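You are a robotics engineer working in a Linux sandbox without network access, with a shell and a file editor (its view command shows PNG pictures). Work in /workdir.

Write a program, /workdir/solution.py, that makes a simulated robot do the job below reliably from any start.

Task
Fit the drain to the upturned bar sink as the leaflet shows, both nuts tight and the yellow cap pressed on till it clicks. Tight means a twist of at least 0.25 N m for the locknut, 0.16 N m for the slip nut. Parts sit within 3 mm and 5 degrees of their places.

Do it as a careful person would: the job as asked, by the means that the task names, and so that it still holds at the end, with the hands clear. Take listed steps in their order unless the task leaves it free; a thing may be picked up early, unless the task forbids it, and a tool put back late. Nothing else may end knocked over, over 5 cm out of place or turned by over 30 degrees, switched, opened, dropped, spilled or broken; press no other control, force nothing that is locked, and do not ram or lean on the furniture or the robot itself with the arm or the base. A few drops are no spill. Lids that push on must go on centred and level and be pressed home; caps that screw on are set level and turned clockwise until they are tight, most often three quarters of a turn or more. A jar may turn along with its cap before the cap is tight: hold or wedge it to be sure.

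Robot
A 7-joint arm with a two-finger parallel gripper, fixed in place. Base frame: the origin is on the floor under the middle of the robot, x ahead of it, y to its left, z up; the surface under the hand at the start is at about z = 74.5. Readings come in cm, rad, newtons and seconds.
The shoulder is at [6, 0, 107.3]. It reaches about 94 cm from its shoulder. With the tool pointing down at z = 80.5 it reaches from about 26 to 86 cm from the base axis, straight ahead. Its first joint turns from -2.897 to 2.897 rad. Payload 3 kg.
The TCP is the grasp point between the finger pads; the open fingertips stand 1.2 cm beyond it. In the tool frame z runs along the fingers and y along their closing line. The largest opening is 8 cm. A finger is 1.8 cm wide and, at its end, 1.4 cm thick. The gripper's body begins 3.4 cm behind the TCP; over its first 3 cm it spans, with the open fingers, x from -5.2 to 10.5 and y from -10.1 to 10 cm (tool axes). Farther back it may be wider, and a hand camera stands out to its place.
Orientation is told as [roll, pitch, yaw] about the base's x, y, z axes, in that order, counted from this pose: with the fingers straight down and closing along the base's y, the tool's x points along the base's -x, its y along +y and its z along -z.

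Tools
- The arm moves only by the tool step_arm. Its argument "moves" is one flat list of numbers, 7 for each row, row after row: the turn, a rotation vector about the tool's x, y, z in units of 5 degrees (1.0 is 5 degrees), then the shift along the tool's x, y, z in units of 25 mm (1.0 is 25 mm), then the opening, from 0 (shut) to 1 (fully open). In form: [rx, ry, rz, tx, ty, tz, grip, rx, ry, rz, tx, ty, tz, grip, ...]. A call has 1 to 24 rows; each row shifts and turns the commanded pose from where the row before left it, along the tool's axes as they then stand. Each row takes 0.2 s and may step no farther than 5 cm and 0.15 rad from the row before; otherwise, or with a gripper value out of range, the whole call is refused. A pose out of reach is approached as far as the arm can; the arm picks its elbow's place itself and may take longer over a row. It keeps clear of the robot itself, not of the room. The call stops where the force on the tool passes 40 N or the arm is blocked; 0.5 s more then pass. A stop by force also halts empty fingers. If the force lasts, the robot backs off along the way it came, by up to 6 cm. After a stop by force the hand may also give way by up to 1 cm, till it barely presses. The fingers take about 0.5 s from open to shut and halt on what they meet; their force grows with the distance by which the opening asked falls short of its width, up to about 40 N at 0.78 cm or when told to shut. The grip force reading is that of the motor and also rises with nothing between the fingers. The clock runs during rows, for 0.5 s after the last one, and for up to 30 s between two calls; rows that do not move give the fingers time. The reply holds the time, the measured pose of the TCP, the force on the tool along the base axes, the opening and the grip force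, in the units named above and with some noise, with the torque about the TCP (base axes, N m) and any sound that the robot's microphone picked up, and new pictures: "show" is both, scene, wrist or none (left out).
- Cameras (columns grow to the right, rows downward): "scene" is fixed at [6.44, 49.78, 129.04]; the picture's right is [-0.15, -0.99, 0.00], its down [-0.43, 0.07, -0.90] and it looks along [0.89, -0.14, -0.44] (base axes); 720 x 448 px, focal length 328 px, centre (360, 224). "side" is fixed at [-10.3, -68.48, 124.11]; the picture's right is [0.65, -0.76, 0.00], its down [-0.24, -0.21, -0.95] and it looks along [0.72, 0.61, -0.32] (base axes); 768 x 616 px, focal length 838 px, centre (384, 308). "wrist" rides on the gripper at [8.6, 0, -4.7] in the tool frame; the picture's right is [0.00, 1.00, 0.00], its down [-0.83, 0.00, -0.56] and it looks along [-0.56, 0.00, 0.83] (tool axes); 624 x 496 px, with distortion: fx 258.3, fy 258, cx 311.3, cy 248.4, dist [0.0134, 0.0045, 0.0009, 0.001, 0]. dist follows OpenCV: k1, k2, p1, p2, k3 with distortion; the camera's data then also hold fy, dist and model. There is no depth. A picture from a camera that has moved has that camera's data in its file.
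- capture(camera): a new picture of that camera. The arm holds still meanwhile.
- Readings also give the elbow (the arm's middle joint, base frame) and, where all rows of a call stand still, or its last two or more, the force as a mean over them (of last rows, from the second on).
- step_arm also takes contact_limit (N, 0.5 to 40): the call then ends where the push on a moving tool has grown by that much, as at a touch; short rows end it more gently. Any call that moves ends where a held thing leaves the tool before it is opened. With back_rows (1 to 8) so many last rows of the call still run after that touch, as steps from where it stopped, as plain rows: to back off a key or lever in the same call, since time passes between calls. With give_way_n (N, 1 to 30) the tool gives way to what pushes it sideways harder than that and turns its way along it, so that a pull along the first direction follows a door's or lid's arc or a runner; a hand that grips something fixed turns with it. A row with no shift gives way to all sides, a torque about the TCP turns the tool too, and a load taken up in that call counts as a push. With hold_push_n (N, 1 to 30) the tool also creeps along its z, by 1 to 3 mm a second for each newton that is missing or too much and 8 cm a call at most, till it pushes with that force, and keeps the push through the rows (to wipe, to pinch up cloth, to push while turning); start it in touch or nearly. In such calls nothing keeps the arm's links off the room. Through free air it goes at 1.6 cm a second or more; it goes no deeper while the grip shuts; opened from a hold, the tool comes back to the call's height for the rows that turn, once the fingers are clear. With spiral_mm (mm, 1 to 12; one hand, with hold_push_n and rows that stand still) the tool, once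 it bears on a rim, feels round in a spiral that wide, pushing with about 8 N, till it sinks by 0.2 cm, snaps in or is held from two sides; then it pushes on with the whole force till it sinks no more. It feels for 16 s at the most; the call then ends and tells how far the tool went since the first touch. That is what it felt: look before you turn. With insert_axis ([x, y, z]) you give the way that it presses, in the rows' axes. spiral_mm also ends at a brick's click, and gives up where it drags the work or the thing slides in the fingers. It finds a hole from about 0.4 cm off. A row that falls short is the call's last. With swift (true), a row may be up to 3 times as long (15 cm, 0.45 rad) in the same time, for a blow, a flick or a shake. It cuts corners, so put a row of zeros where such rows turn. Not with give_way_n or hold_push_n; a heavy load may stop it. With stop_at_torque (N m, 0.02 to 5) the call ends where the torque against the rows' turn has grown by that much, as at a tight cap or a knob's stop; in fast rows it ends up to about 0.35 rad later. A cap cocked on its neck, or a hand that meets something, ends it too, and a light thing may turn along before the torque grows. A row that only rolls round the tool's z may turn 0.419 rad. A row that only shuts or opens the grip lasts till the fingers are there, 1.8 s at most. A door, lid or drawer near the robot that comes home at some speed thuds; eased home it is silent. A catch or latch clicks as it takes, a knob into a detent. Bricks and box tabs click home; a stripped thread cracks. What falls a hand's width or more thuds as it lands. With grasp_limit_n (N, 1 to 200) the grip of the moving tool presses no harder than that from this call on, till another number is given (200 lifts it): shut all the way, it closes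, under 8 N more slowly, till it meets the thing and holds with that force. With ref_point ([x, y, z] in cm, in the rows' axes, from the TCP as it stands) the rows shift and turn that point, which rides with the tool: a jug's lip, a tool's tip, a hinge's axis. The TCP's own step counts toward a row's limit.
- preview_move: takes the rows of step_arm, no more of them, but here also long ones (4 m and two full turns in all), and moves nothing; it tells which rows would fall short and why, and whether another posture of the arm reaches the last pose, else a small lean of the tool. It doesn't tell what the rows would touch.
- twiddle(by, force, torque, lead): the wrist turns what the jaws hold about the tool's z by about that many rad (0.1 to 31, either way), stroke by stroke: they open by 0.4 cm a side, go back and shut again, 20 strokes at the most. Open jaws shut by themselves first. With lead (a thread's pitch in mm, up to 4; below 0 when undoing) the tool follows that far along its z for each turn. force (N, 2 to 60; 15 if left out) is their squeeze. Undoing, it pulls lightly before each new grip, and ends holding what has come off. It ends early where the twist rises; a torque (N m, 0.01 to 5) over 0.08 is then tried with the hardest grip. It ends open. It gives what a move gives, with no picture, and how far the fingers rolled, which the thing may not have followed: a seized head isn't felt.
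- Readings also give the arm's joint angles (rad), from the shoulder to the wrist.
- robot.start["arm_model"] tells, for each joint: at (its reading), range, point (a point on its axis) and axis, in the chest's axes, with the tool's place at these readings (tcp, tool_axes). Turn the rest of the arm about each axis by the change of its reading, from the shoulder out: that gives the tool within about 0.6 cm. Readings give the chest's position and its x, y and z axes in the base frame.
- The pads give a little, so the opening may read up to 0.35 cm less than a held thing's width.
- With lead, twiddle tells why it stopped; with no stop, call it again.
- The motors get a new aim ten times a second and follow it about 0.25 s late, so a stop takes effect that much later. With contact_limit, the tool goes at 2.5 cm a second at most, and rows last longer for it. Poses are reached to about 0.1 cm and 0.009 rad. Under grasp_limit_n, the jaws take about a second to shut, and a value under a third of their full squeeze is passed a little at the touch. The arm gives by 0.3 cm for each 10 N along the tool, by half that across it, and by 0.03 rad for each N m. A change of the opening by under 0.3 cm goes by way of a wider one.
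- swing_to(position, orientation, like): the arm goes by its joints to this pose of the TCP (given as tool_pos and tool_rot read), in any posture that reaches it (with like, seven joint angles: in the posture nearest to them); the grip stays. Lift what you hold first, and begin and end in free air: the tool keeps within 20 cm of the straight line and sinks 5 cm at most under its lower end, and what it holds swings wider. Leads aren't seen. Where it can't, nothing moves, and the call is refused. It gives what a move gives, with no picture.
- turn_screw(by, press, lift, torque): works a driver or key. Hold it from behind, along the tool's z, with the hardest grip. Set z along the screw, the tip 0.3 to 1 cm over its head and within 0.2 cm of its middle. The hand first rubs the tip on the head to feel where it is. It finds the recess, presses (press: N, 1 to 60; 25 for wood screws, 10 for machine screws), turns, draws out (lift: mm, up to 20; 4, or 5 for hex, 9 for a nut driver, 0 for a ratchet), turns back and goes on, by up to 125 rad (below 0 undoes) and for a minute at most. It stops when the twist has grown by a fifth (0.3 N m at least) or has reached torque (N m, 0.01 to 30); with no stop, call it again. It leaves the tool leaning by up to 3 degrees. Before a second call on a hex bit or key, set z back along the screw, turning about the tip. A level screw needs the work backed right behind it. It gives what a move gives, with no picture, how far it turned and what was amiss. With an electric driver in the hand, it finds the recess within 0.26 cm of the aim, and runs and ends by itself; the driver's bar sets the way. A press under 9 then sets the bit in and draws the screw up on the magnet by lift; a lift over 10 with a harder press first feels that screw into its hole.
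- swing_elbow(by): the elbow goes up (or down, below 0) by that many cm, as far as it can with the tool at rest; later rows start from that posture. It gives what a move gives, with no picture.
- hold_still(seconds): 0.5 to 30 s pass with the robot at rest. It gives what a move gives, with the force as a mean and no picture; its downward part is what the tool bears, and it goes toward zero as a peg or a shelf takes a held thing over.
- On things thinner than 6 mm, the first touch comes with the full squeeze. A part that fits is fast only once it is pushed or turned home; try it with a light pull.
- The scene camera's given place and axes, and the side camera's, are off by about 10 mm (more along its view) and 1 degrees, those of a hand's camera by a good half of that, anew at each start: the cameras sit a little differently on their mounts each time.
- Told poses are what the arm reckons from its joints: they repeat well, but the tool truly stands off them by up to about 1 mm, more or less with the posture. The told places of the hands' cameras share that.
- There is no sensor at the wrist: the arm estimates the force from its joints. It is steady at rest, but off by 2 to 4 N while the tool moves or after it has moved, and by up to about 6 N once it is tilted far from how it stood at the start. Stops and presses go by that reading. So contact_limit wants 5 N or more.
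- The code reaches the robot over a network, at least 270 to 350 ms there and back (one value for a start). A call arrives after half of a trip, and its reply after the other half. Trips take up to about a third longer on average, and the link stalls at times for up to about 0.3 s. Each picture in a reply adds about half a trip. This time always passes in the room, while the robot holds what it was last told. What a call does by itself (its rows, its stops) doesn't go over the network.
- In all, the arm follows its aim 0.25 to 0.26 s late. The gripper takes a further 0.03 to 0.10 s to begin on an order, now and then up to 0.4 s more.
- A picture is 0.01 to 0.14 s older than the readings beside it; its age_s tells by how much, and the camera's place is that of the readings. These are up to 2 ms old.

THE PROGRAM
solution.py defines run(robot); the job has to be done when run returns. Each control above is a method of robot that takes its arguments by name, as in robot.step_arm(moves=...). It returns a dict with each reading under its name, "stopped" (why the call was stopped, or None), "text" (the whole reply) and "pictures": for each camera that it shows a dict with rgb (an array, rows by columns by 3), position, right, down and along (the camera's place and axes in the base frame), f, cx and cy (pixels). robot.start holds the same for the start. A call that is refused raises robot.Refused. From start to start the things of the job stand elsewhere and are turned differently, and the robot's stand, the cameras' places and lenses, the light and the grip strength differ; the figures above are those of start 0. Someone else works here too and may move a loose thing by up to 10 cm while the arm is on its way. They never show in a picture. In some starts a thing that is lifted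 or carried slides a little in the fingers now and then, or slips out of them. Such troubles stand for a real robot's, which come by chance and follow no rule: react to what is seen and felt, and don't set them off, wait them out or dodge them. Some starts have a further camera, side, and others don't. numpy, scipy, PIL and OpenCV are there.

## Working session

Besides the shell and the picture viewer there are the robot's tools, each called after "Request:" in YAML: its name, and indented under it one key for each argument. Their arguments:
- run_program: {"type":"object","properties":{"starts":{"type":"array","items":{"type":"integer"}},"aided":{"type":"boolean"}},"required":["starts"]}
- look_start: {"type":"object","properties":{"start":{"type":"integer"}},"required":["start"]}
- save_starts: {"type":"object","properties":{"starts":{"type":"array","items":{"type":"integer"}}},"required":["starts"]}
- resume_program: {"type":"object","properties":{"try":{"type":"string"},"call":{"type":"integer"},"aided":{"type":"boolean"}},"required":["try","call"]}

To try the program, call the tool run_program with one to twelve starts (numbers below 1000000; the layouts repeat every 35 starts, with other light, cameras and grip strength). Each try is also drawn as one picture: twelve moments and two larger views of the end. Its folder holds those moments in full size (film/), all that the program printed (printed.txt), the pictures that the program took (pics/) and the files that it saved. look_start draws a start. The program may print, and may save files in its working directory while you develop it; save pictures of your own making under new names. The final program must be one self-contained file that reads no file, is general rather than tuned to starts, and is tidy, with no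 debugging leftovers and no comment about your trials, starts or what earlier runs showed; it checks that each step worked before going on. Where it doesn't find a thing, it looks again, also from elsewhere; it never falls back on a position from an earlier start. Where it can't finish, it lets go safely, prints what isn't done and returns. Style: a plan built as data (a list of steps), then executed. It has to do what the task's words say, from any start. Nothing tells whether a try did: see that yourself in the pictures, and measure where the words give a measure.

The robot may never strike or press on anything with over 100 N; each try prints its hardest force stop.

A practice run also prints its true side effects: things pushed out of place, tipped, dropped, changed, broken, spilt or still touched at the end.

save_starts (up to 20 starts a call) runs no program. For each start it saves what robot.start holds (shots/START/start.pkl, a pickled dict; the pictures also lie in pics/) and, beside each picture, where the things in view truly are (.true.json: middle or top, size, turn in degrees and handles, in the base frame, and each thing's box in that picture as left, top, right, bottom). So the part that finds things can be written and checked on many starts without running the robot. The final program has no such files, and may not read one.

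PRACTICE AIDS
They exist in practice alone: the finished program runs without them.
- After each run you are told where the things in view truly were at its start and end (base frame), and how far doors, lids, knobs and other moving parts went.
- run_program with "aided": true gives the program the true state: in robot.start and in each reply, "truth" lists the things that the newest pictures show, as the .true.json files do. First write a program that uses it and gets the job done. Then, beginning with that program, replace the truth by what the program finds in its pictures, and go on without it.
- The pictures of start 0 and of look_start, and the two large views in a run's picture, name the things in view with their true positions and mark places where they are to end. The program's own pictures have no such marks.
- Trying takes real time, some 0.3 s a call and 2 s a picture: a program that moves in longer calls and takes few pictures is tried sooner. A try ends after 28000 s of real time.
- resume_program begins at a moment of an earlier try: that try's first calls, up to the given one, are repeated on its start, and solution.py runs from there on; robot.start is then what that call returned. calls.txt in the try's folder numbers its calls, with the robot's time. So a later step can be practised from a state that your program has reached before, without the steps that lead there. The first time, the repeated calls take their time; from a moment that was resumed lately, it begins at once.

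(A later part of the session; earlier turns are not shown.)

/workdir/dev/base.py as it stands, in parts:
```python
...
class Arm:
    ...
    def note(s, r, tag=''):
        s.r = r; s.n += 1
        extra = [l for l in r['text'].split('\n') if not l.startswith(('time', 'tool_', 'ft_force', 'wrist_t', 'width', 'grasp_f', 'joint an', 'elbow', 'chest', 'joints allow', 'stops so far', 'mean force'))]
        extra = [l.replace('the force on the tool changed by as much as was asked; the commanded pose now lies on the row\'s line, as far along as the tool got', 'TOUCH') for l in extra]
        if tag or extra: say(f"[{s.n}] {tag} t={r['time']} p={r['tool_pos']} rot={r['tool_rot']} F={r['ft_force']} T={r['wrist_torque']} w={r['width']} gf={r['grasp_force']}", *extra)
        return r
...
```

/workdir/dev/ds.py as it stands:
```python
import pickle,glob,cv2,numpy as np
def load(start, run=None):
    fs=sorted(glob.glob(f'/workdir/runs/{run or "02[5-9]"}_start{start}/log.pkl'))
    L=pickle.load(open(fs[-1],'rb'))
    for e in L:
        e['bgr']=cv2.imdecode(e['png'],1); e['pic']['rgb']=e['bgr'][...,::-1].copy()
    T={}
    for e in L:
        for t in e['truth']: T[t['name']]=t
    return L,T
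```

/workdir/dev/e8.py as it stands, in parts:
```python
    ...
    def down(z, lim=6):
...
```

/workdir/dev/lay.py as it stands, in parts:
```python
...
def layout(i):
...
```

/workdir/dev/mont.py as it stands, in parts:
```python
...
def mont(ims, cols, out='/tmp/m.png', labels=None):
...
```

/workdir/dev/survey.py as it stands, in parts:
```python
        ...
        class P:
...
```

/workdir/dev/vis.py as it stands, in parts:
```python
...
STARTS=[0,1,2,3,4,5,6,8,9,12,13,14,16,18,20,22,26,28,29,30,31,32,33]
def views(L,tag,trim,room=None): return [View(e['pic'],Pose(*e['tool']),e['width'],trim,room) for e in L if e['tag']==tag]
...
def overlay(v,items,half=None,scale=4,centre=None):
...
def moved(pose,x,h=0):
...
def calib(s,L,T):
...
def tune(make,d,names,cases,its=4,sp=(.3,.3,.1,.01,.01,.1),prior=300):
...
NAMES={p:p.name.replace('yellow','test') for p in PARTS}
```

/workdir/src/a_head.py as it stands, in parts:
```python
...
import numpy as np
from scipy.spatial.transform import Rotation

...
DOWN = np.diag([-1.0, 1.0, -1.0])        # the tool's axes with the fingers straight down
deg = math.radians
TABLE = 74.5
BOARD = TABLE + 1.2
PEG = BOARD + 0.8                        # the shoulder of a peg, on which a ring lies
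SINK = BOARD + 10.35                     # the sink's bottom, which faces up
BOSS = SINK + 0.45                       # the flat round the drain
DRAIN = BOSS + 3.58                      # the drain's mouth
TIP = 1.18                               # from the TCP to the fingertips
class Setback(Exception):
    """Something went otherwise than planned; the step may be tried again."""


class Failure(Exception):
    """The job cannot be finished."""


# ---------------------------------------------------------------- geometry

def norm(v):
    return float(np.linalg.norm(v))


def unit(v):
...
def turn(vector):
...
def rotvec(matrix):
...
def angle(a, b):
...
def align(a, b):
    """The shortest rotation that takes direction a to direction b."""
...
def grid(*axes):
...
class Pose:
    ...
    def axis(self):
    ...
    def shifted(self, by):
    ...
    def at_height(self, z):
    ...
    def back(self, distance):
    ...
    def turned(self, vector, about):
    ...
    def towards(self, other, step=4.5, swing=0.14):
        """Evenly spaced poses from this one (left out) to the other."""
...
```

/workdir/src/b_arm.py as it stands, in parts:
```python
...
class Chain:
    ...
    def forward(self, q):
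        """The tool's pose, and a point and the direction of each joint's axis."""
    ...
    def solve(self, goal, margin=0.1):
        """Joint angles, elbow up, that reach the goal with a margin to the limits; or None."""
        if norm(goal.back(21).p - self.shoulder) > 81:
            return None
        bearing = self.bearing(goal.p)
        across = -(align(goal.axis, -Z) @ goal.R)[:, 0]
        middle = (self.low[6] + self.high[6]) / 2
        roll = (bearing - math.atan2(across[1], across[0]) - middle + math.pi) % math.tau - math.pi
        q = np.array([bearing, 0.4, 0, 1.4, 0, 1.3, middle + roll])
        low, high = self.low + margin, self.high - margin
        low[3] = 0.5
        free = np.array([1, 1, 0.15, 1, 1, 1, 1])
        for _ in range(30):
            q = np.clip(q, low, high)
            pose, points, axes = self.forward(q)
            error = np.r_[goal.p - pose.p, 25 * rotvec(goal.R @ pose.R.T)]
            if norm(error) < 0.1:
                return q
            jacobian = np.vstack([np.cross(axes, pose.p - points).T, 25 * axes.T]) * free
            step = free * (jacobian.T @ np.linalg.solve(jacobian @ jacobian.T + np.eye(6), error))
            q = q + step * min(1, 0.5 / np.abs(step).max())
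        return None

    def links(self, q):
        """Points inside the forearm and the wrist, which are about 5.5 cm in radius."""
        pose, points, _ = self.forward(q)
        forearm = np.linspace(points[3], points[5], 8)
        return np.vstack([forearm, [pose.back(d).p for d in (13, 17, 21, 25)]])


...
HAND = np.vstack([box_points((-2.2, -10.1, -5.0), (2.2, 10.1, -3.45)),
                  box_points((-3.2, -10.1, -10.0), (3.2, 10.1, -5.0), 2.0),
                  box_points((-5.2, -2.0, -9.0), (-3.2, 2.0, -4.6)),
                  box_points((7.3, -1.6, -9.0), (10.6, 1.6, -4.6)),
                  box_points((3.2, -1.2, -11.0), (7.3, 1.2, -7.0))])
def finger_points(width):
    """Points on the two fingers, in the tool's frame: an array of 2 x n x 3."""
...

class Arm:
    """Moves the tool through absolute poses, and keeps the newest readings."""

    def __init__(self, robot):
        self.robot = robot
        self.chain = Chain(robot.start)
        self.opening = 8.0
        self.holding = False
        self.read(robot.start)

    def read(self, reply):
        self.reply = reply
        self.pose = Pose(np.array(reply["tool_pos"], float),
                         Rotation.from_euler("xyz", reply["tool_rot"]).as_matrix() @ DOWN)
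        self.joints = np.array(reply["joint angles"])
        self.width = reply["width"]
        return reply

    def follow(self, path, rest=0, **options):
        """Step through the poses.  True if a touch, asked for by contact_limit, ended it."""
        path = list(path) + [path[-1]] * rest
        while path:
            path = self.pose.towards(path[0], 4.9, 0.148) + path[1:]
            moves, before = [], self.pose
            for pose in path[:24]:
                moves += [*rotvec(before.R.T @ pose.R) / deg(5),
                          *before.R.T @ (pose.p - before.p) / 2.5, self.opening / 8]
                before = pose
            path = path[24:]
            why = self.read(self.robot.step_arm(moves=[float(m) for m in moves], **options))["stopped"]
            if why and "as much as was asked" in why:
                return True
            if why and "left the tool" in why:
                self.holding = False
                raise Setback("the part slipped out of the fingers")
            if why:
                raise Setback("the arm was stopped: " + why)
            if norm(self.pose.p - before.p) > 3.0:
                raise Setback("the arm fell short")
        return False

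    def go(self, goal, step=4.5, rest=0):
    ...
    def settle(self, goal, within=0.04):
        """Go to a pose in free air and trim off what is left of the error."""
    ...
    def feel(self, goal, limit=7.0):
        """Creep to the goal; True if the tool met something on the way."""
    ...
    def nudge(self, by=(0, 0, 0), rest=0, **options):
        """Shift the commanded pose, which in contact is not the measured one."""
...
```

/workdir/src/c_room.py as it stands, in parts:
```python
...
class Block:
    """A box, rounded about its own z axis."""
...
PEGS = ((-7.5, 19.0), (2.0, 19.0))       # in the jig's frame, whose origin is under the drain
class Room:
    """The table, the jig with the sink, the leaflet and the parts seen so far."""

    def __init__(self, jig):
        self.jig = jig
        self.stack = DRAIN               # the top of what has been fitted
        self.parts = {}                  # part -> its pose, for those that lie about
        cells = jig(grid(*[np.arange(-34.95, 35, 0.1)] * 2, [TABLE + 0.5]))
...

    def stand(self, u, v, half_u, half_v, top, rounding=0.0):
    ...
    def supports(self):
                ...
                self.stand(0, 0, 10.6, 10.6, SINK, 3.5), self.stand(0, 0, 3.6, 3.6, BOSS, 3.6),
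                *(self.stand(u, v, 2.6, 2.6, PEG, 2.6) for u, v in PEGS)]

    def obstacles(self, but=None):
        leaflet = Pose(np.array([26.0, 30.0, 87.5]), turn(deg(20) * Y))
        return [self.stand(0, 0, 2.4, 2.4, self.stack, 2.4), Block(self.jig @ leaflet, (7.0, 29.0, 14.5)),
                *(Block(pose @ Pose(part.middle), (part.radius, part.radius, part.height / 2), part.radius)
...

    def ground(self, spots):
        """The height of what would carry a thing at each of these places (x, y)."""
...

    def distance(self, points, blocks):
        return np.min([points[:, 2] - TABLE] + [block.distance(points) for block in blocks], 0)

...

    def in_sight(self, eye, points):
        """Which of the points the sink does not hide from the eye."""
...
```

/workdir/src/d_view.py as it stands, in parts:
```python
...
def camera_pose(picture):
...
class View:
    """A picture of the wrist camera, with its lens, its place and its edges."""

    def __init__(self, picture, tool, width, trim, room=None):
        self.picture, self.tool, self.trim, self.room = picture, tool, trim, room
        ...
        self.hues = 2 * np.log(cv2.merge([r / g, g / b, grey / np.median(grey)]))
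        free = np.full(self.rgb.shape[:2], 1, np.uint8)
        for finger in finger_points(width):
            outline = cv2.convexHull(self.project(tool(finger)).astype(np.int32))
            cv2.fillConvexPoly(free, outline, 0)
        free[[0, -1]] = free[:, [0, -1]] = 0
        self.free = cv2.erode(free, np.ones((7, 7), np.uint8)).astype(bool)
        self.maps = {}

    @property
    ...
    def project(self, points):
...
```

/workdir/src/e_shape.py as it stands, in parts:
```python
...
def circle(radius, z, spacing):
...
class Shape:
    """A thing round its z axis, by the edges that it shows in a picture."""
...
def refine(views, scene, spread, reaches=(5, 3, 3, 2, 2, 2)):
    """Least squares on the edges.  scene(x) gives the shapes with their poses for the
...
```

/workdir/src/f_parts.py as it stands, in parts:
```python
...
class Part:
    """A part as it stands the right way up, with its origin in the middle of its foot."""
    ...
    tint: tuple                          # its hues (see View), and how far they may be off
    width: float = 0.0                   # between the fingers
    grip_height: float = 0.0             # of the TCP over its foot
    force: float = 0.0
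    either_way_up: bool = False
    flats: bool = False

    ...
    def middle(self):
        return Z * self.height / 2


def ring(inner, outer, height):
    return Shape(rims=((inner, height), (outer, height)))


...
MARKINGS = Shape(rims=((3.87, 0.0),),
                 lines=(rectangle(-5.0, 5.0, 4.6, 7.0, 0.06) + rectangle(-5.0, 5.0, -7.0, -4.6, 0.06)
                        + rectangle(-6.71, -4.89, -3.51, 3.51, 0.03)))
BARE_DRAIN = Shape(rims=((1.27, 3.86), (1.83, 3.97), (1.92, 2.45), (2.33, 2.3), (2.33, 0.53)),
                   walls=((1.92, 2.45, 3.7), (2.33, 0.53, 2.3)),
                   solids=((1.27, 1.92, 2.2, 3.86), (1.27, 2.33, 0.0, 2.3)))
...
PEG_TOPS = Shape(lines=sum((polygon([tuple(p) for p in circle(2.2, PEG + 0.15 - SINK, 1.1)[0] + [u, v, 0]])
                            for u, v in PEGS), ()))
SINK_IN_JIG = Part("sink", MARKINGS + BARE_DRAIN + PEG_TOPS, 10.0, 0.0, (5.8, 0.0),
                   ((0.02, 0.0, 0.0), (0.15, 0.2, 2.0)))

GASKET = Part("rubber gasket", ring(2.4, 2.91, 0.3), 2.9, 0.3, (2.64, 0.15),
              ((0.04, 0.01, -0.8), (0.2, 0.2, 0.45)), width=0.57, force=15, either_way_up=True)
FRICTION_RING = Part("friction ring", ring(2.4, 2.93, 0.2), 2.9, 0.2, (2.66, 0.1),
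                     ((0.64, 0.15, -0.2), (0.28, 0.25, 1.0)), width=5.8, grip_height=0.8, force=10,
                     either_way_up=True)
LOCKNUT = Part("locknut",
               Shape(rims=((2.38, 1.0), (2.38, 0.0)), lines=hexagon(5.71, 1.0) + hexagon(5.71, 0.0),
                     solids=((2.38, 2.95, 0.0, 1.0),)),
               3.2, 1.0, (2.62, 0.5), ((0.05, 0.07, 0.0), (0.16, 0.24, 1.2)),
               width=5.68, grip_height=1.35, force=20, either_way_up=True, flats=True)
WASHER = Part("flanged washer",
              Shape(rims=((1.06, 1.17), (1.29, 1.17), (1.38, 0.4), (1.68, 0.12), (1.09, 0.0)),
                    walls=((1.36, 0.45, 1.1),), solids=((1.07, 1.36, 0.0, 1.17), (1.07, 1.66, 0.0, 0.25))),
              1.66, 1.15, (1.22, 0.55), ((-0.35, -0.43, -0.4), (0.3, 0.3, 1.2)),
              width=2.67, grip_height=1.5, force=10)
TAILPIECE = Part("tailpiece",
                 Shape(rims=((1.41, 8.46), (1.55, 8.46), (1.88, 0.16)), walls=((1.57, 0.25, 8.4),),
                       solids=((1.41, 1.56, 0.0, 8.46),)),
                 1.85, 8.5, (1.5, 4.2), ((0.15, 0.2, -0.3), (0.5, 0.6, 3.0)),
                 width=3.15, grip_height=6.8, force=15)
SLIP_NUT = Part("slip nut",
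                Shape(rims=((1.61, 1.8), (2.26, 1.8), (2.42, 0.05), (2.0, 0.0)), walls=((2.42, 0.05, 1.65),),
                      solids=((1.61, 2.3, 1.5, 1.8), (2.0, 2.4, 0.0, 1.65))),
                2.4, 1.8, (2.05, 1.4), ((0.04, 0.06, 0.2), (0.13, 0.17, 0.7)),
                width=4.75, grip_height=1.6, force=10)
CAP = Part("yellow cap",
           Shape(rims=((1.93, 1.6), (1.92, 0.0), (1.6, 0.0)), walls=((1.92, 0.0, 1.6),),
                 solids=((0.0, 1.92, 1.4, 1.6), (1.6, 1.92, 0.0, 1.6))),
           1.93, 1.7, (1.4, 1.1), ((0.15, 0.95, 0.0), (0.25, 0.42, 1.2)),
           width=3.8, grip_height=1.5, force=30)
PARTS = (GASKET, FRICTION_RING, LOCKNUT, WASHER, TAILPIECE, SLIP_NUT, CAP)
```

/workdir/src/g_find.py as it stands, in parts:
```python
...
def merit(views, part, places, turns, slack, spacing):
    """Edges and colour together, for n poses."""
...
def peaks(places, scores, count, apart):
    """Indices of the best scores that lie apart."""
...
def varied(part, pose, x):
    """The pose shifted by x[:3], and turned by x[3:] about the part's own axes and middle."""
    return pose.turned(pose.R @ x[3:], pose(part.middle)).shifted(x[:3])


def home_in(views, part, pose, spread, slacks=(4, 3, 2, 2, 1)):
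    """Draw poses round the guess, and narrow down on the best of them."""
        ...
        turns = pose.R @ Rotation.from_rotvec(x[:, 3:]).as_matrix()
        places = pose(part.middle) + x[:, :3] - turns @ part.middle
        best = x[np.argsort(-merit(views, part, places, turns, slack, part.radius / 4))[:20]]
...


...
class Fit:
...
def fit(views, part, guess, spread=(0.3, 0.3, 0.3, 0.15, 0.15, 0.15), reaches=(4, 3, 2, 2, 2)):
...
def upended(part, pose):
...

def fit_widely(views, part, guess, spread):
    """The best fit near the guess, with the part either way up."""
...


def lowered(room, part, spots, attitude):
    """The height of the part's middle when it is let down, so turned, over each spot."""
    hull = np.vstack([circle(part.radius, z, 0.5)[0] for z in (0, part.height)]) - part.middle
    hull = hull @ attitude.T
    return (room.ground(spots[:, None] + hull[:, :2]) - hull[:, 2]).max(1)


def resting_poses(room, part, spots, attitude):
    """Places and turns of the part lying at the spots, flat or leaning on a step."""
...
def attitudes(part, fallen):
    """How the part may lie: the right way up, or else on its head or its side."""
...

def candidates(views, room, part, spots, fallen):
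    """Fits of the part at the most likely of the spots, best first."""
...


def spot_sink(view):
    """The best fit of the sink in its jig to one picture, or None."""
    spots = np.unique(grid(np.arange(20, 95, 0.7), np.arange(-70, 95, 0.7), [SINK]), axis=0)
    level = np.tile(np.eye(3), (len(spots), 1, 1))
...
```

View /tmp/m.png

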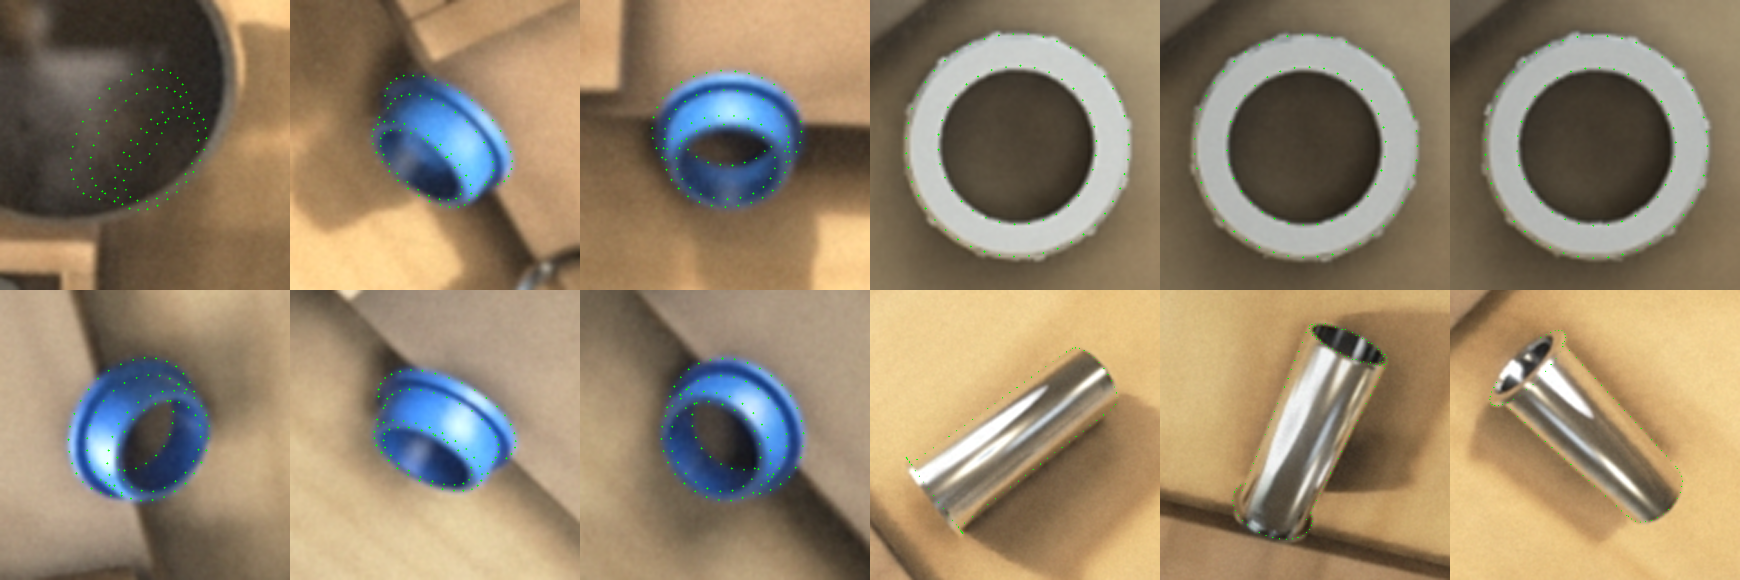

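```bash
cd /workdir; cat > /tmp/t.py <<'E'
exec(open('/workdir/dev/vis.py').read())
part=WASHER; cases=[]
for s in (0,2,3,4,5,12,13,26,30,6,14):
    L,T=load(s); trim,S=calib(s,L,T); room=Room(S.at_height(0)); t=T[NAMES[part]]
    W=views(L,NAMES[part],trim,room)[(s==6):]
    C=candidates(W,room,part,grid(np.arange(-1,1,.3),np.arange(-1,1,.3))+t['centre'][:2],False)
    cases.append((W,C[0].pose))
make=lambda d:Shape(rims=((d[0],d[1]),(d[2],d[1]),(d[3],d[4]),(d[3],0),(d[5],d[6]),(d[7],0)),walls=((d[8],0.35,1.1),),solids=((d[2],d[8],0,d[1]),(d[2],d[3],0.0,d[4])))
sh,E=tune(make,[1.29,1.17,1.06,1.66,0.25,1.36,.27,1.09,1.34],'ro,h,ri,rf,zf,r,zr,rb,rw',cases,sp=(.1,.1,.1,.1,.1,.01))
mont([cv2.resize(overlay(v,[(sh,moved(P,x))],40,5,P(part.middle)),(290,290)) for (W,P),x in list(zip(cases,E))[4:10] for v in W[:2]],6)
from lay import layout
print(sorted(round(math.hypot(layout(i)['bar sink']['centre'][0]-6,layout(i)['bar sink']['centre'][1])) for i in range(35) if 'bar sink' in layout(i)))
E
python3 /tmp/t.py
```

```text
{'ro': 1.278, 'h': 1.132, 'ri': 1.068, 'rf': 1.679, 'zf': 0.15, 'r': 1.4, 'zr': 0.268, 'rb': 1.072, 'rw': 1.383}
  mean [-0.01  -0.009  0.044  0.006 -0.011 -0.     0.801] 
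  std [0.018 0.011 0.01  0.012 0.015 0.    0.069]
[56, 56, 56, 56, 57, 57, 61, 61, 61, 62, 66, 68, 68, 68, 68, 68, 73, 73, 73, 73]
```

View /tmp/m.png

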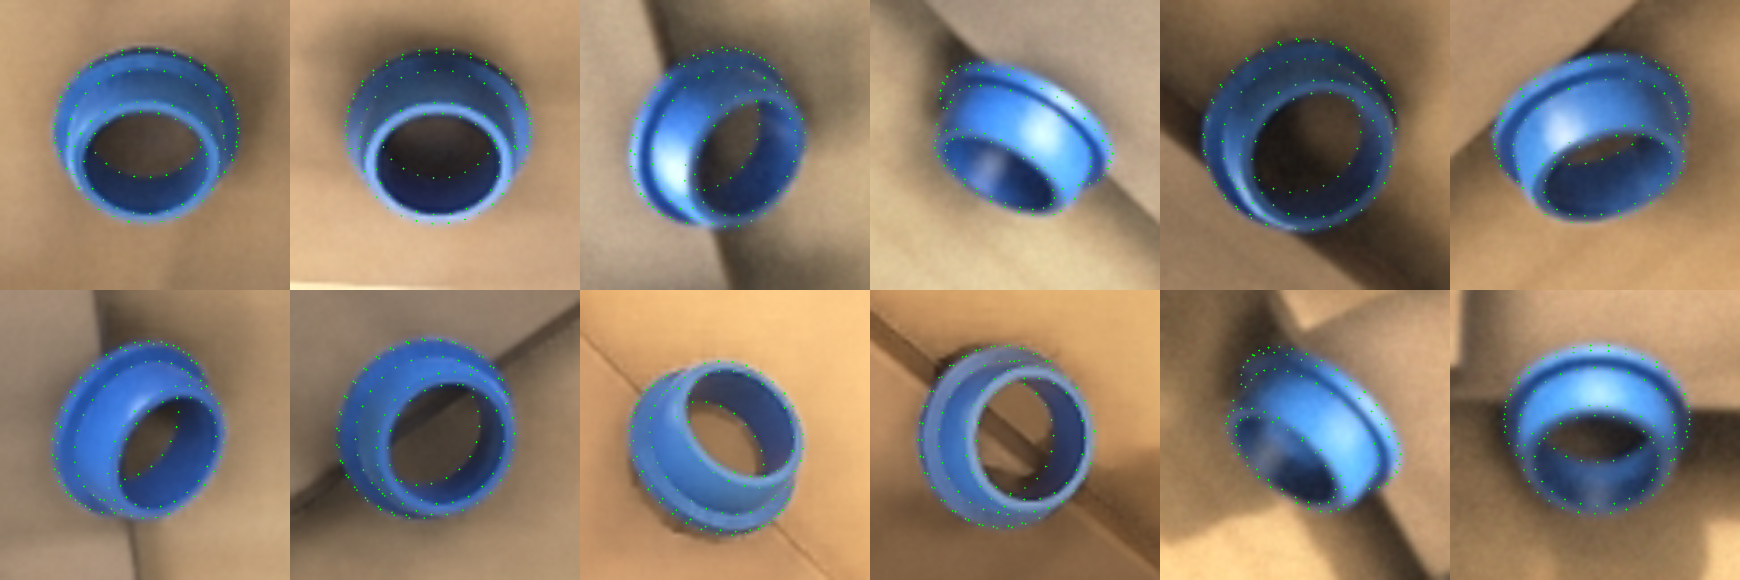

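```bash
cd /workdir; cat dev/e6.py dev/e7.py; grep -h -o "twist[^\"]\{0,140\}" runs/021*/out.txt | sort | uniq -c | sort -rn | head -5; grep -h "twiddle" runs/021_start0/out.txt | tail -2 | cut -c1-700; grep -h -o "heard.\{0,60\}" runs/*/out.txt | sort | uniq -c | sort -rn | head; grep -h -o "short .\{0,260\}" runs/02[678]*/out.txt | head -5; grep -h SETBACK runs/02[678]*/out.txt; python3 -c "
import pickle;s=pickle.load(open('shots/0/start.pkl','rb'));print(s.keys());print(s['arm_model'])"
```

```text
def seq(a, robot):
    a.g = 0.9; name = 'locknut'
    a.go(g=1, still=1); a.go(a.p + [0, 0, 0.2])
    t = tt(a, name); D = np.array(t['centre'][:2])
    R = rz(rad((t['yaw'] + 90 + 30) % 60 - 30)) @ DOWN
    a.go([*D, 88.7], R); fix(a, 1)
    r = a.go(g=0, still=4, grasp_limit_n=200, tag='grip')
    for k in range(26):
        r = a.go(a.p, rz(rad(-1.5)) @ a.R, still=2)
        s = a.shot(); t = truth(s, name); b = truth(s, 'bar sink'); j = truth(s, 'sink jig board')
        say(k, round(math.degrees(r['tool_rot'][2]), 1), r['wrist_torque'][2], r['ft_force'], r['width'], t['yaw'], t['centre'], b and b['yaw'], j and j['yaw'])
    a.go(g=1, still=2, tag='open')
def seq(a, robot):
    a.g = 0.85
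    a.go(g=0.85, still=2, tag='open')
    a.go(a.p - 7 * a.R[:, 2], tag='back')
    z = a.R[:, 2]; az = math.atan2(z[1], z[0])
    a.go([*a.p[:2], 106], side(az, rad(60)))
    a.go([*a.p[:2], 108], side(az, rad(90)), tag='up')
    yaw = 0
    R = rz(rad(0)) @ DOWN
    Rn = a.R
    a.go([55, -25, 108], tag='away')
    say(a.r['text'])
    r = robot.swing_to(position=[58, -35, 100], orientation=rpy(R)); a.note(r, 'swing'); a.p, a.R = pose_of(r); a.R = R
    t, c = where(a, 'test cap', np.array([59.3, -37.2]), R)
    a.go([*c[:2], t['foot_top_z'][0] + 1.5], g=0.8); fix(a, 1)
    a.go(g=0, still=4, grasp_limit_n=30, tag='grip')
    a.go([*c[:2], 104], tag='lift')
    a.go([67, -7, 104], tag='over')
    t = tt(a, 'tailpiece'); k = tt(a, 'test cap')
    off = np.array(t['centre'][:2]) - k['centre'][:2]
    a.go(a.p + [*off, -2.5]); fix(a, 1)
    t = tt(a, 'tailpiece'); k = tt(a, 'test cap')
    r = a.go(a.p + [0, 0, -3.5], step=0.2, contact_limit=6, tag='touch')
    tt(a, 'test cap')
    for i in range(14):
        r = a.go(a.p + [0, 0, -0.12], still=2, tag='press')
        tt(a, 'test cap'); 
        if r['stopped'] or r['ft_force'][2] > 28: break
    a.go(g=0.8, still=3, tag='open'); tt(a, 'test cap')
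    a.go(a.p + [0, 0, 4]); a.go(g=0, still=3, grasp_limit_n=10)
    r = a.go(a.p + [0, 0, -4], step=0.2, contact_limit=6, tag='touch')
    for i in range(14):
        r = a.go(a.p + [0, 0, -0.12], still=2, tag='press')
        tt(a, 'test cap'); 
        if r['stopped'] or r['ft_force'][2] > 33: break
    a.go(a.p + [0, 0, 6]);tt(a, 'test cap'); 
      4 twist at the wrist rose to the torque asked for
[69] twiddle t=217.3 p=[66.98, -7.06, 88.9] rot=[0.026, 0.0, -0.305] F=[-0.7, 1.5, -0.8] T=[-0.33, -0.18, 0.0] w=7.16 gf=0.0 fingers rolled: 6.283 strokes: 4
[71] twiddle t=230.8 p=[66.97, -7.1, 88.94] rot=[0.025, 0.015, -0.567] F=[-1.6, 0.2, 0.9] T=[-0.29, -0.01, -0.13] w=7.18 gf=0.1 fingers rolled: 0.14 strokes: 2 stopped: the twist at the wrist rose to the torque asked for
      2 heard: thud stopped in row 3: the held thing left the tool; the c
      2 heard: thud
      1 heard: snap
short chest axes: [[1.0, 0.0, 0.0], [0.0, 1.0, 0.0], [0.0, 0.0, 1.0]] [56.7 22.9 84.5] [73.63 43.59 93.85] [0.38 0.39 0.01 2.21 0.56 0.56 1.28] [ 0.656  1.274 -0.374  0.386  0.358  1.499  1.785]
short chest axes: [[1.0, 0.0, 0.0], [0.0, 1.0, 0.0], [0.0, 0.0, 1.0]] [ 71.  -43.1  82.1] [ 73.75 -39.72  83.98] [-0.76  1.15  0.02  1.01  0.95  1.19  1.11] [-0.691  1.325  0.298  0.539 -0.01   1.401 -1.911]
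SETBACK the arm was stopped: stopped in row 6: the arm was blocked (forearm on something outside); the commanded pose is now the measured one
dict_keys(['stopped', 'text', 'time', 'tool_pos', 'tool_rot', 'ft_force', 'wrist_torque', 'width', 'grasp_force', 'joint angles', 'elbow', 'chest position', 'chest axes', 'pictures', 'arm_model'])
{'at': [0.63251, -0.19111, 0.01047, 2.02528, 0.00227, 1.30917, 0.6428], 'range': [[-2.86234, 2.86234], [-1.72788, 1.72788], [-2.86234, 2.86234], [0.10472, 3.03687], [-2.86234, 2.86234], [-0.57596, 3.12414], [-3.64774, 2.07694]], 'point': [[6.0, 0.0, 0.0], [6.0, 0.0, 0.0], [1.16, -3.55, 31.03], [7.64, 1.31, 32.59], [39.04, 24.82, 30.55], [39.04, 24.82, 30.55], [46.07, 30.08, 19.84]], 'axis': [[0.0, 0.0, 1.0], [-0.5912, 0.8066, 0.0], [-0.1531, -0.1122, 0.9818], [-0.5995, 0.8004, -0.002], [0.7731, 0.5784, -0.2605], [-0.599, 0.8007, 0.0001], [-0.0016, -0.0011, -1.0]], 'slides': [False, False, False, False, False, False, False], 'tcp': [46.05, 30.07, 9.84], 'tool_axes': [[-1.0, 0.0005, 0.0016], [0.0005, 1.0, -0.0011], [-0.0016, -0.0011, -1.0]]}
```

```bash
cd /workdir; ls runs/017*; tail -22 runs/017*/out.txt | cut -c1-210; cat dev/e5.py; cat runs/021_start0/printed.txt | head; python3 - <<'E'
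import pickle
s=pickle.load(open('/workdir/shots/0/start.pkl','rb')); print(s['text']); print({k:v for k,v in s['pictures']['wrist'].items() if k!='rgb'})
E
```

```text
calls.txt
film
film.png
log.pkl
out.txt
pics
printed.txt
solution.py
[4] in t=327.9 p=[67.0, -7.28, 90.73] rot=[-0.008, 1.136, -1.489] F=[1.8, -2.0, 2.6] T=[-0.24, 0.04, 0.13] w=6.37 gf=0.1
0 w 4.78 8.0 Tz -0.03 [-0.12] 0.0 F [-2.6, 3.1, 3.2] [0.3, -1.4, 3.3] nut [67.1, -7.0, 90.5] -85.0 sink ([67.1, -7.0], -92.0) ([67.0, -7.0], -90.0)
1 w 4.81 8.5 Tz 0.01 [-0.02] -0.2 F [2.3, -2.4, 2.8] [0.5, 0.2, 3.3] nut [67.0, -7.0, 90.5] -159.0 sink ([67.0, -7.0], -92.0) ([67.0, -7.0], -90.0)
2 w 4.78 7.0 Tz 0.04 [-0.22] -0.19 F [0.6, 1.4, 3.6] [-0.4, -0.3, 5.1] nut [67.0, -7.0, 90.4] 125.0 sink ([67.0, -7.0], -92.0) ([67.0, -7.0], -90.0)
3 w 4.77 7.7 Tz 0.29 [-0.03] -0.2 F [0.9, -2.7, 4.3] [0.3, 0.4, 4.9] nut [67.1, -7.0, 90.4] 53.0 sink ([67.1, -7.0], -92.0) ([67.0, -7.0], -90.0)
4 w 4.81 6.3 Tz 0.06 [-0.03] -0.06 F [1.1, 1.5, 4.3] [-0.2, 0.4, 4.4] nut [67.0, -7.0, 90.3] -22.0 sink ([67.0, -7.0], -92.0) ([67.0, -7.0], -90.0)
5 w 4.81 8.6 Tz -0.18 [0.06] 0.23 F [3.2, -0.8, 3.0] [-0.4, -1.9, 2.7] nut [67.0, -7.0, 90.3] -97.0 sink ([67.0, -7.0], -92.0) ([67.0, -7.0], -90.0)
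6 w 4.75 5.2 Tz 0.13 [-0.01] -0.1 F [1.3, -4.1, 3.8] [1.4, 0.0, 3.7] nut [67.0, -7.0, 90.3] -172.0 sink ([67.0, -7.0], -92.0) ([67.0, -7.0], -90.0)
7 w 4.8 6.6 Tz 0.18 [0.0] 0.01 F [1.6, 0.6, 3.7] [1.3, -0.2, 4.0] nut [67.0, -7.0, 90.2] 114.0 sink ([67.0, -7.0], -92.0) ([67.0, -7.0], -90.0)
8 w 4.8 9.1 Tz 0.05 [0.09] -0.04 F [1.6, 1.7, 3.5] [1.0, -1.3, 3.9] nut [67.1, -7.0, 90.2] 38.0 sink ([67.1, -7.0], -92.0) ([67.0, -7.0], -90.0)
9 w 4.75 5.0 Tz 0.21 [-0.01] -0.01 F [1.3, -0.2, 2.6] [1.1, -1.0, 3.3] nut [67.1, -7.0, 90.1] -37.0 sink ([67.1, -7.0], -92.0) ([67.0, -7.0], -90.0)
10 w 4.8 6.0 Tz 0.14 [-0.01] 0.1 F [3.1, -1.2, 3.3] [1.4, -0.2, 4.1] nut [67.0, -7.0, 90.1] -112.0 sink ([67.0, -7.0], -92.0) ([67.0, -7.0], -90.0)
11 w 4.81 9.0 Tz -0.07 [-0.15] -0.06 F [0.8, 2.4, 3.6] [0.3, 0.4, 4.6] nut [67.1, -7.0, 90.0] 173.0 sink ([67.1, -7.0], -92.0) ([67.0, -7.0], -90.0)
12 w 4.73 12.3 Tz 0.15 [0.18] -0.09 F [4.0, 0.6, 2.1] [1.2, 0.2, 3.3] nut [67.0, -7.0, 90.0] 98.0 sink ([67.0, -7.0], -92.0) ([67.0, -7.0], -90.0)
13 w 4.8 6.2 Tz 0.06 [-0.02] 0.01 F [3.7, -0.2, 2.9] [1.1, -0.5, 2.1] nut [67.0, -7.0, 89.9] 24.0 sink ([67.0, -7.0], -92.0) ([67.0, -7.0], -90.0)
14 w 4.8 8.4 Tz 0.16 [-0.03] -0.23 F [4.1, -2.5, 2.5] [0.6, 0.1, 2.8] nut [67.0, -7.0, 89.9] -11.0 sink ([67.0, -7.0], -93.0) ([67.0, -7.0], -90.0)
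15 w 4.78 9.4 Tz -0.21 [0.07, 0.0, 0.15, 0.27, 0.25, 0.13, 0.1, 0.19] 0.01 F [3.3, 0.6, 2.2] [1.2, -1.7, 2.3] nut [67.0, -7.0, 89.9] -11.0 sink ([67.0, -7.0], -93.0) ([67.0, -7.0], -90.0)
16 w 4.8 10.5 Tz -0.02 [-0.02, 0.38, 0.4, 0.54, 0.16, 0.47, 0.33, 0.22] 0.11 F [2.7, 0.9, 1.9] [1.7, -1.0, 0.7] nut [67.0, -7.0, 89.9] -11.0 sink ([67.0, -7.0], -93.0) ([67.0, -7.0], -90.0)
17 w 4.78 6.9 Tz 0.06 [0.31, 0.3, 0.44, 0.17, 0.31, 0.53, 0.49, 0.54] 0.26 F [-1.8, -1.0, 2.4] [2.6, -1.5, 1.5] nut [67.0, -7.0, 89.9] -11.0 sink ([67.0, -7.0], -93.0) ([67.0, -7.0], -90.0)
18 w 4.76 20.0 Tz 0.09 [0.22, 0.38, 0.7, 0.64, 0.57, 0.73, 0.57, 0.61] 0.19 F [0.6, 3.7, 2.9] [1.2, 0.7, 1.3] nut [67.0, -7.0, 89.9] -11.0 sink ([67.0, -7.0], -93.0) ([67.0, -7.0], -90.0)
19 w 4.75 26.6 Tz -0.02 [0.63, 0.46, 0.67, 0.78, 0.85, 0.73, 0.7, 0.55] 0.08 F [3.8, -1.3, 1.2] [2.1, 0.1, 2.8] nut [67.0, -7.0, 89.9] -11.0 sink ([67.0, -7.0], -93.0) ([67.0, -7.0], -90.0)
20 w 4.73 39.6 Tz -0.04 [0.56, 0.99, 0.98, 1.26, 1.17, 1.02, 0.73, 0.78] 0.13 F [3.7, 0.8, 1.7] [1.9, -1.7, 4.2] nut [67.0, -7.0, 89.9] -11.0 sink ([67.0, -7.0], -93.0) ([67.0, -7.0], -90.0)
def seq(a, robot):
    D = np.array([67.07, -7.03]); name = 'test cap'; a.g = 0.8
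    t, c = where(a, name, [59.8, -35.5], rz(rad(-30)) @ DOWN, 104); xy = c[:2]
    a.go([*xy, 80], g=0.75); a.go([*xy, 77.2], step=1, tag='at'); fix(a, 1)
    r = a.go(g=0, grasp_limit_n=15, still=6, tag='grip'); need(r['width'] > 3.5, 'grip'); tt(a, name)
    a.go([*xy, 103]); r = a.go([*D, 103]);  need(r['width'] > 3.5, 'grip'); a.go([*D, 101], step=1); fix(a, 1); tt(a, name)
    a.go([*D, 97.5], contact_limit=6, step=0.2, tag='down'); tt(a, name)
    a.go(g=0.75, still=3, tag='open'); tt(a, name); a.go([*D, 103]); a.go(g=0, still=3)
    a.go([*D, 98], contact_limit=6, step=0.2, tag='touch'); tt(a, name)
    z = a.p[2]
    for k in range(1, 7):
        r = a.go(a.p - [0, 0, 0.15], tag='press'); t = tt(a, name)
        if r['stopped'] or r['ft_force'][2] > 27: break
    a.go([*D, 104]); tt(a, name); tt(a, 'tailpiece')
time: 0.0
tool_pos: [46.05, 30.08, 117.14]
tool_rot: [-0.002, 0.002, 0.0]
ft_force: [0.0, 0.0, 0.0]
wrist_torque: [0.0, 0.0, 0.0]
width: 8.0
grasp_force: 0.0
joint angles: [0.632, -0.19, 0.01, 2.025, 0.002, 1.309, 0.642]
elbow: [7.61, 1.3, 139.91]
chest position: [-0.0, -0.01, 107.31]
chest axes: [[1.0, 0.0, 0.0], [0.0, 1.0, 0.0], [0.0, 0.0, 1.0]]
{'position': array([ 37.46,  30.05, 121.86]), 'right': array([ 0.0019,  1.    , -0.0021]), 'down': array([ 8.283e-01, -4.000e-04,  5.603e-01]), 'along': array([ 0.5603, -0.0028, -0.8283]), 'f': 258.3, 'cx': 311.3, 'cy': 248.4, 'fy': 258.0, 'dist': array([0.0134, 0.0045, 0.0009, 0.001 , 0.    ]), 'model': 'radial', 'age_s': 0.112}
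```

```bash
cd /workdir; sed -n '/^def seq/,$p' runs/017*/solution.py
```

```text
def seq(a, robot):
    D = np.array([67., -7.]); name = 'slip nut'; a.g = 0.8
    az = rad(95); z = 90.6; P = rad(25)
    R = side(az, P); c = np.array([*D, z])
    pre = c - R[:, 2] * 8 + [0, 0, 12]
    a.go(pre, side(az, rad(90))); a.go(pre, R)
    r = a.go(c - R[:, 2] * 8, R, contact_limit=8); need(not r['stopped'], 'low')
    r = a.go(c - R[:, 2] * 0.35, R, contact_limit=8, step=0.5, tag='in'); need(not r['stopped'], 'in')
    last = None; still = 0; F = 12
    for k in range(30):
        c = np.array([*D, z])
        a.go(c - R[:, 2] * 0.35, R)
        r0 = a.go(g=0, still=3, grasp_limit_n=F)
        if not still:
            r = orbit(a, D, rad(-75), dz=-0.04, n=12); Ts = [r['wrist_torque'][2]]
            need(not r['stopped'], 'orbit')
        else:
            Ts = []
            for i in range(8):
                r = orbit(a, D, rad(-2), n=2); Ts.append(r['wrist_torque'][2])
                need(not r['stopped'], 'orbit')
        r2 = a.go(g=0.8, still=1)
        t = truth(a.shot(), name); s = truth(LOG[-1][1], 'bar sink'); j = truth(LOG[-1][1], 'sink jig board')
        say(k, 'w', r0['width'], r0['grasp_force'], 'Tz', r0['wrist_torque'][2], Ts, r2['wrist_torque'][2], 'F', r['ft_force'], r2['ft_force'], 'nut', t['centre'], t['yaw'], 'sink', s and (s['centre'][:2], s['yaw']), j and (j['centre'][:2], j['yaw']))
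        z = t['centre'][2]
        if still: F = [12, 6, 12, 20, 30, 40, 40][still]
        if still or (last is not None and abs((t['yaw'] - last + 180) % 360 - 180) < 60): still += 1
        last = t['yaw']
        r = orbit(a, D, rad(75 if len(Ts) == 1 else 16)); need(not r['stopped'], 'back')
        if still >= 7: break
```

```bash
cd /workdir; python3 - <<'E'
def sub(f,a,b):
    s=open(f).read(); assert a in s,(f,a); open(f,'w').write(s.replace(a,b))
sub('src/a_head.py','''    """Something went otherwise than planned; the step may be tried again."""
''','''    """Something went otherwise than planned; the step may be tried again."""


class Undone(Setback):
    """A part that was put on before is no longer in its place."""

    def __init__(self, part):
        super().__init__(f"the {part.name} is no longer in its place")
        self.part = part
''')
sub('src/b_arm.py','''        pose, points, _ = self.forward(q)
        forearm = np.linspace(points[3], points[5], 8)
        return np.vstack([forearm, [pose.back(d).p for d in (13, 17, 21, 25)]])''','''        pose, points, axes = self.forward(q)
        forearm = np.linspace(points[3], points[5], 8)
        return np.vstack([forearm, points[5] + 6 * axes[5], points[5] - 6 * axes[5],
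                          [pose.back(d).p for d in (13, 17, 21, 25)]])''')
sub('src/b_arm.py','''class Arm:''','''def hand_points(width):
    return np.vstack([HAND, *finger_points(width)])


class Arm:''')
sub('src/b_arm.py','''        self.holding = False
        self.read(robot.start)''','''        self.held = None                 # the part between the fingers
        self.hold = None                 # its pose in the tool's frame
        self.clicks = 0
        self.read(robot.start)''')
sub('src/b_arm.py','''        self.width = reply["width"]
''','''        self.width = reply["width"]
        self.clicks += any(line.startswith("heard") and ("snap" in line or "click" in line)
                           for line in reply["text"].splitlines())
''')
sub('src/b_arm.py','''                self.holding = False
                raise Setback("the part slipped out of the fingers")''','''                raise Setback("the part slipped out of the fingers")''')
s=open('src/c_room.py').read()
i=s.index("    def distance(self, points, blocks)"); j=s.index("    def in_sight")
s=s[:i]+'''    def gaps(self, points, but=None):
        """How far each point is from everything but that part."""
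        blocks = self.supports() + self.obstacles(but)
        return np.min([points[:, 2] - TABLE] + [block.distance(points) for block in blocks], 0)

    def gap(self, points, but=None):
        return self.gaps(points, but).min()

    def on_axis(self, point):
        """Whether a point is over the flat round the drain."""
        return norm((point - self.jig.p)[:2]) < 2.5

'''+s[j:]
s=s.replace("*(self.stand(u, v, 2.6, 2.6, PEG, 2.6) for u, v in PEGS)]","*(self.stand(u, v, r, r, top, r) for u, v in PEGS for r, top in ((2.6, PEG), (2.17, PEG + 0.15)))]")
s=s.replace("return [self.stand(0, 0, 2.4, 2.4, self.stack, 2.4), Block(self.jig @ leaflet, (7.0, 29.0, 14.5)),","return [self.stand(0, 0, 2.4, 2.4, self.stack, 2.4), Block(self.jig @ leaflet, (7.0, 29.0, 14.5)),")
open('src/c_room.py','w').write(s)

s=open('src/f_parts.py').read()
s=s.replace('''    width: float = 0.0                   # between the fingers
    grip_height: float = 0.0             # of the TCP over its foot
    force: float = 0.0
''','''    width: float = 0.0                   # between the fingers
    pinch: float = 0.0                   # the height at which they take it
    depth: float = 0.0                   # how far their tips should go beyond that
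    force: float = 0.0
''')
s=s.replace('''        return Z * self.height / 2
''','''        return Z * self.height / 2

    @property
    def hull(self):
        return np.vstack([circle(self.radius, z, 0.5)[0] for z in (0, self.height / 2, self.height)])
''')
s=s.replace("width=0.57, force=15, either_way_up=True","width=0.57, pinch=0.15, depth=0.6, force=15,\n              either_way_up=True")
s=s.replace("width=5.8, grip_height=0.8, force=10,","width=5.8, pinch=0.1, depth=0.48, force=10,")
s=s.replace("grip_height=1.35,","pinch=0.55, depth=0.38,").replace("width=2.67, grip_height=1.5,","width=2.67, pinch=0.75, depth=0.43,").replace("grip_height=6.8,","pinch=6.8, depth=1.18,").replace("grip_height=1.6,","pinch=0.95, depth=0.53,").replace("width=3.8, grip_height=1.5,","width=3.8, pinch=0.85, depth=0.53,")
s=s.replace('''Shape(rims=((1.06, 1.17), (1.29, 1.17), (1.38, 0.4), (1.68, 0.12), (1.09, 0.0)),
                    walls=((1.36, 0.45, 1.1),), solids=((1.07, 1.36, 0.0, 1.17), (1.07, 1.66, 0.0, 0.25))),''','''Shape(rims=((1.07, 1.15), (1.28, 1.15), (1.39, 0.28), (1.67, 0.18), (1.67, 0.0), (1.07, 0.0)),
                    walls=((1.36, 0.35, 1.1),), solids=((1.07, 1.36, 0.0, 1.15), (1.07, 1.67, 0.0, 0.18))),''')
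s=s.replace('''SINK_IN_JIG = Part("sink", MARKINGS + BARE_DRAIN + PEG_TOPS, 10.0, 0.0, (5.8, 0.0),
                   ((0.02, 0.0, 0.0), (0.15, 0.2, 2.0)))
''','''BARE_SINK = Part("sink", MARKINGS + BARE_DRAIN, 4.0, 0.0, (5.8, 0.0), ((0.02, 0.0, 0.0), (0.15, 0.2, 2.0)))
SINK_IN_JIG = replace(BARE_SINK, shape=BARE_SINK.shape + PEG_TOPS)
''')
s=s.replace('''PARTS = (GASKET, FRICTION_RING, LOCKNUT, WASHER, TAILPIECE, SLIP_NUT, CAP)
''','''PARTS = (FRICTION_RING, WASHER, CAP, GASKET, SLIP_NUT, LOCKNUT, TAILPIECE)    # the plainest to see first


@dataclass(frozen=True)
class Seat:
    """Where a part goes, by the heights of its foot."""
    entry: float                         # where it first meets what is there
    let_go: float
    rest: float                          # where it then lies
    play: float                          # how much higher it may stop, or lie
    off: float                           # how far it may lie from the drain's axis
    tilt: float
    on: Part = None                      # what it is aimed at, if not the drain


SEATS = {
    GASKET: Seat(DRAIN, DRAIN + 0.3, BOSS, 2.6, 0.8, deg(40)),
    FRICTION_RING: Seat(DRAIN, BOSS + 0.5, BOSS + 0.3, 2.2, 0.8, deg(40)),
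    LOCKNUT: Seat(DRAIN, BOSS + 1.75, BOSS + 1.4, 0.6, 0.3, deg(6)),
    WASHER: Seat(DRAIN, DRAIN - 0.13, DRAIN - 0.15, 0.35, 0.17, deg(6)),
    TAILPIECE: Seat(DRAIN + 1.0, DRAIN + 0.1, DRAIN + 0.1, 0.5, 0.4, deg(4), WASHER),
    SLIP_NUT: Seat(DRAIN + 8.6, DRAIN + 4.1, DRAIN - 0.4, 0.8, 0.3, deg(7), TAILPIECE),
    CAP: Seat(DRAIN + 8.6, DRAIN + 7.35, DRAIN + 7.3, 0.4, 0.4, deg(6), TAILPIECE),
}
''')
open('src/f_parts.py','w').write(s)

s=open('src/g_find.py').read()
s=s.replace('''    """The pose shifted by x[:3], and turned by x[3:] about the part's own axes and middle."""
    return pose.turned(pose.R @ x[3:], pose(part.middle)).shifted(x[:3])''','''    """The pose shifted by x[:3] and turned by x[3:], in the part's own axes and about its middle."""
    return pose.turned(pose.R @ x[3:], pose(part.middle)).shifted(pose.R @ x[:3])''')
s=s.replace("places = pose(part.middle) + x[:, :3] - turns @ part.middle","places = pose(part.middle + x[:, :3]) - turns @ part.middle")
i=s.index("def fit_widely"); j=s.index("def lowered")
s=s[:i]+'''def best_of(fits):
    return max(fits, key=lambda one: one.evidence)


def fit_widely(views, part, guesses):
    """The best fit near any of the guesses, with the part either way up."""
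    swing = 0.4 / max(part.radius, part.height / 2)
    spread = (0.4, 0.4, 0.3, swing, swing, 0.25 * part.flats)
    if not part.either_way_up:
        guesses = guesses + [upended(part, guess) for guess in guesses]
    found = best_of(fit(views, part, start) for guess in guesses
                    for start in (guess, home_in(views, part, guess, spread)))
    if part.either_way_up and found.pose.axis[2] < 0:
        return replace(found, pose=upended(part, found.pose))
    return found


def grounded(views, room, part, found):
    """The fit, corrected to lie flat on the ground if that agrees with the pictures."""
    up, middle = Z * np.sign(found.pose.axis[2]), found.pose(part.middle)
    height = room.ground(part.hull[:, :2] + middle[:2]).max() + part.height / 2
    if angle(found.pose.axis, up) > deg(8) or abs(middle[2] - height) > 0.8:
        return found
    level = align(found.pose.axis, up) @ found.pose.R
    guess = Pose(np.r_[middle[:2], height] - level @ part.middle, level)
    flat = fit(views, part, guess, (0.3, 0.3, 0.03, 0.002, 0.002, 0.1), (8, 5, 3, 2, 2))
    return flat if flat.quality > 0.85 * found.quality else found


'''+s[j:]
s=s.replace('''    hull = np.vstack([circle(part.radius, z, 0.5)[0] for z in (0, part.height)]) - part.middle
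    hull = hull @ attitude.T
''','''    hull = (part.hull - part.middle) @ attitude.T
''')
i=s.index("def candidates"); j=s.index("def spot_sink")
s=s[:i]+'''def candidates(views, room, part, spots):
    """Fits of the part at the most likely of the spots, best first."""
    for other, pose in room.parts.items():
        if other is not part:
            spots = spots[np.linalg.norm(spots - pose(other.middle)[:2], axis=1) > other.radius + 0.5]
    fits = []
    for fallen in (False, True):
        poses = [resting_poses(room, part, spots, attitude) for attitude in attitudes(part, fallen)]
        if poses and not any(one.quality > 0.65 and one.evidence > 40 for one in fits):
            places, turns = (np.concatenate(column) for column in zip(*poses))
            scores = merit(views, part, places, turns, 3, part.radius / 4)
            fits += [fit_widely(views, part, [Pose(places[k], turns[k])])
                     for k in peaks(places + turns @ part.middle, scores, 3, 2.5)]
    return sorted((one for one in fits if one.quality > 0.42), key=lambda one: -one.evidence)


'''+s[j:]
s=s.replace("spots = np.unique(grid(np.arange(20, 95, 0.7), np.arange(-70, 95, 0.7), [SINK]), axis=0)","spots = grid(np.arange(-10, 95, 0.7), np.arange(-90, 90, 0.7), [SINK])")
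s+='''

def calibrate(views, trim, guess):
    """Find the sink, and how the camera truly sits (trim), from pictures all round the drain."""
    marks = np.vstack([np.array(MARKINGS.lines)[:, 0], Z * 4])
    seen = [view.project(home_in([view], BARE_SINK, guess, (1.0, 1.0, 0.7, 0.01, 0.01, 0.03),
                                 (12, 8, 6, 4, 3, 2, 1))(marks)) for view in views]

    def scene(x):
        trim[:] = x[4:]
        return [(BARE_SINK.shape, guess.turned(Z * x[3], guess.p).shifted(x[:3]))]

    def misfit(x):
        points = scene(x)[0][1](marks)
        return np.r_[np.ravel([view.project(points) - pixels for view, pixels in zip(views, seen)]) / 2, x / spread]

    spread = np.array([1.5, 1.5, 1.0, 0.05, 0.5, 0.5, 0.5, 0.01, 0.01, 0.01])
    rough = least_squares(misfit, np.zeros(10), loss="cauchy", f_scale=2.0, x_scale=spread).x
    x, found = refine(views, lambda x: scene(rough + x), spread, (6, 4, 3, 3, 2, 2, 2))
    return Fit(scene(rough + x)[0][1], found.mean(), float((found - 0.45).sum()))
'''
open('src/g_find.py','w').write(s)
sub('src/a_head.py',"from scipy.spatial","from scipy.optimize import least_squares\nfrom scipy.spatial")
sub('src/d_view.py','''    def __init__(self, picture, tool, width, trim, room=None):''','''    def __init__(self, picture, tool, width, trim, room=None):''')
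sub('src/d_view.py','''        free = np.full(self.rgb.shape[:2], 1, np.uint8)
        for finger in finger_points(width):
            outline = cv2.convexHull(self.project(tool(finger)).astype(np.int32))
            cv2.fillConvexPoly(free, outline, 0)
        free[[0, -1]] = free[:, [0, -1]] = 0
        self.free = cv2.erode(free, np.ones((7, 7), np.uint8)).astype(bool)
        self.maps = {}
''','''        self.free = np.pad(np.ones(self.size[::-1] - 8, bool), 4)
        self.maps = {}
        for finger in finger_points(width):
            self.blank(tool(finger))

    def blank(self, points):
        """Leave out what these points, as a solid, hide."""
        hidden = np.zeros(self.free.shape, np.uint8)
        cv2.fillConvexPoly(hidden, cv2.convexHull(self.project(points).astype(np.int32)), 1)
        self.free &= cv2.dilate(hidden, np.ones((7, 7), np.uint8)) == 0
''')
E
cat > src/h_pilot.py <<'E'


# ---------------------------------------------------------------- moving about and looking

class Pilot:
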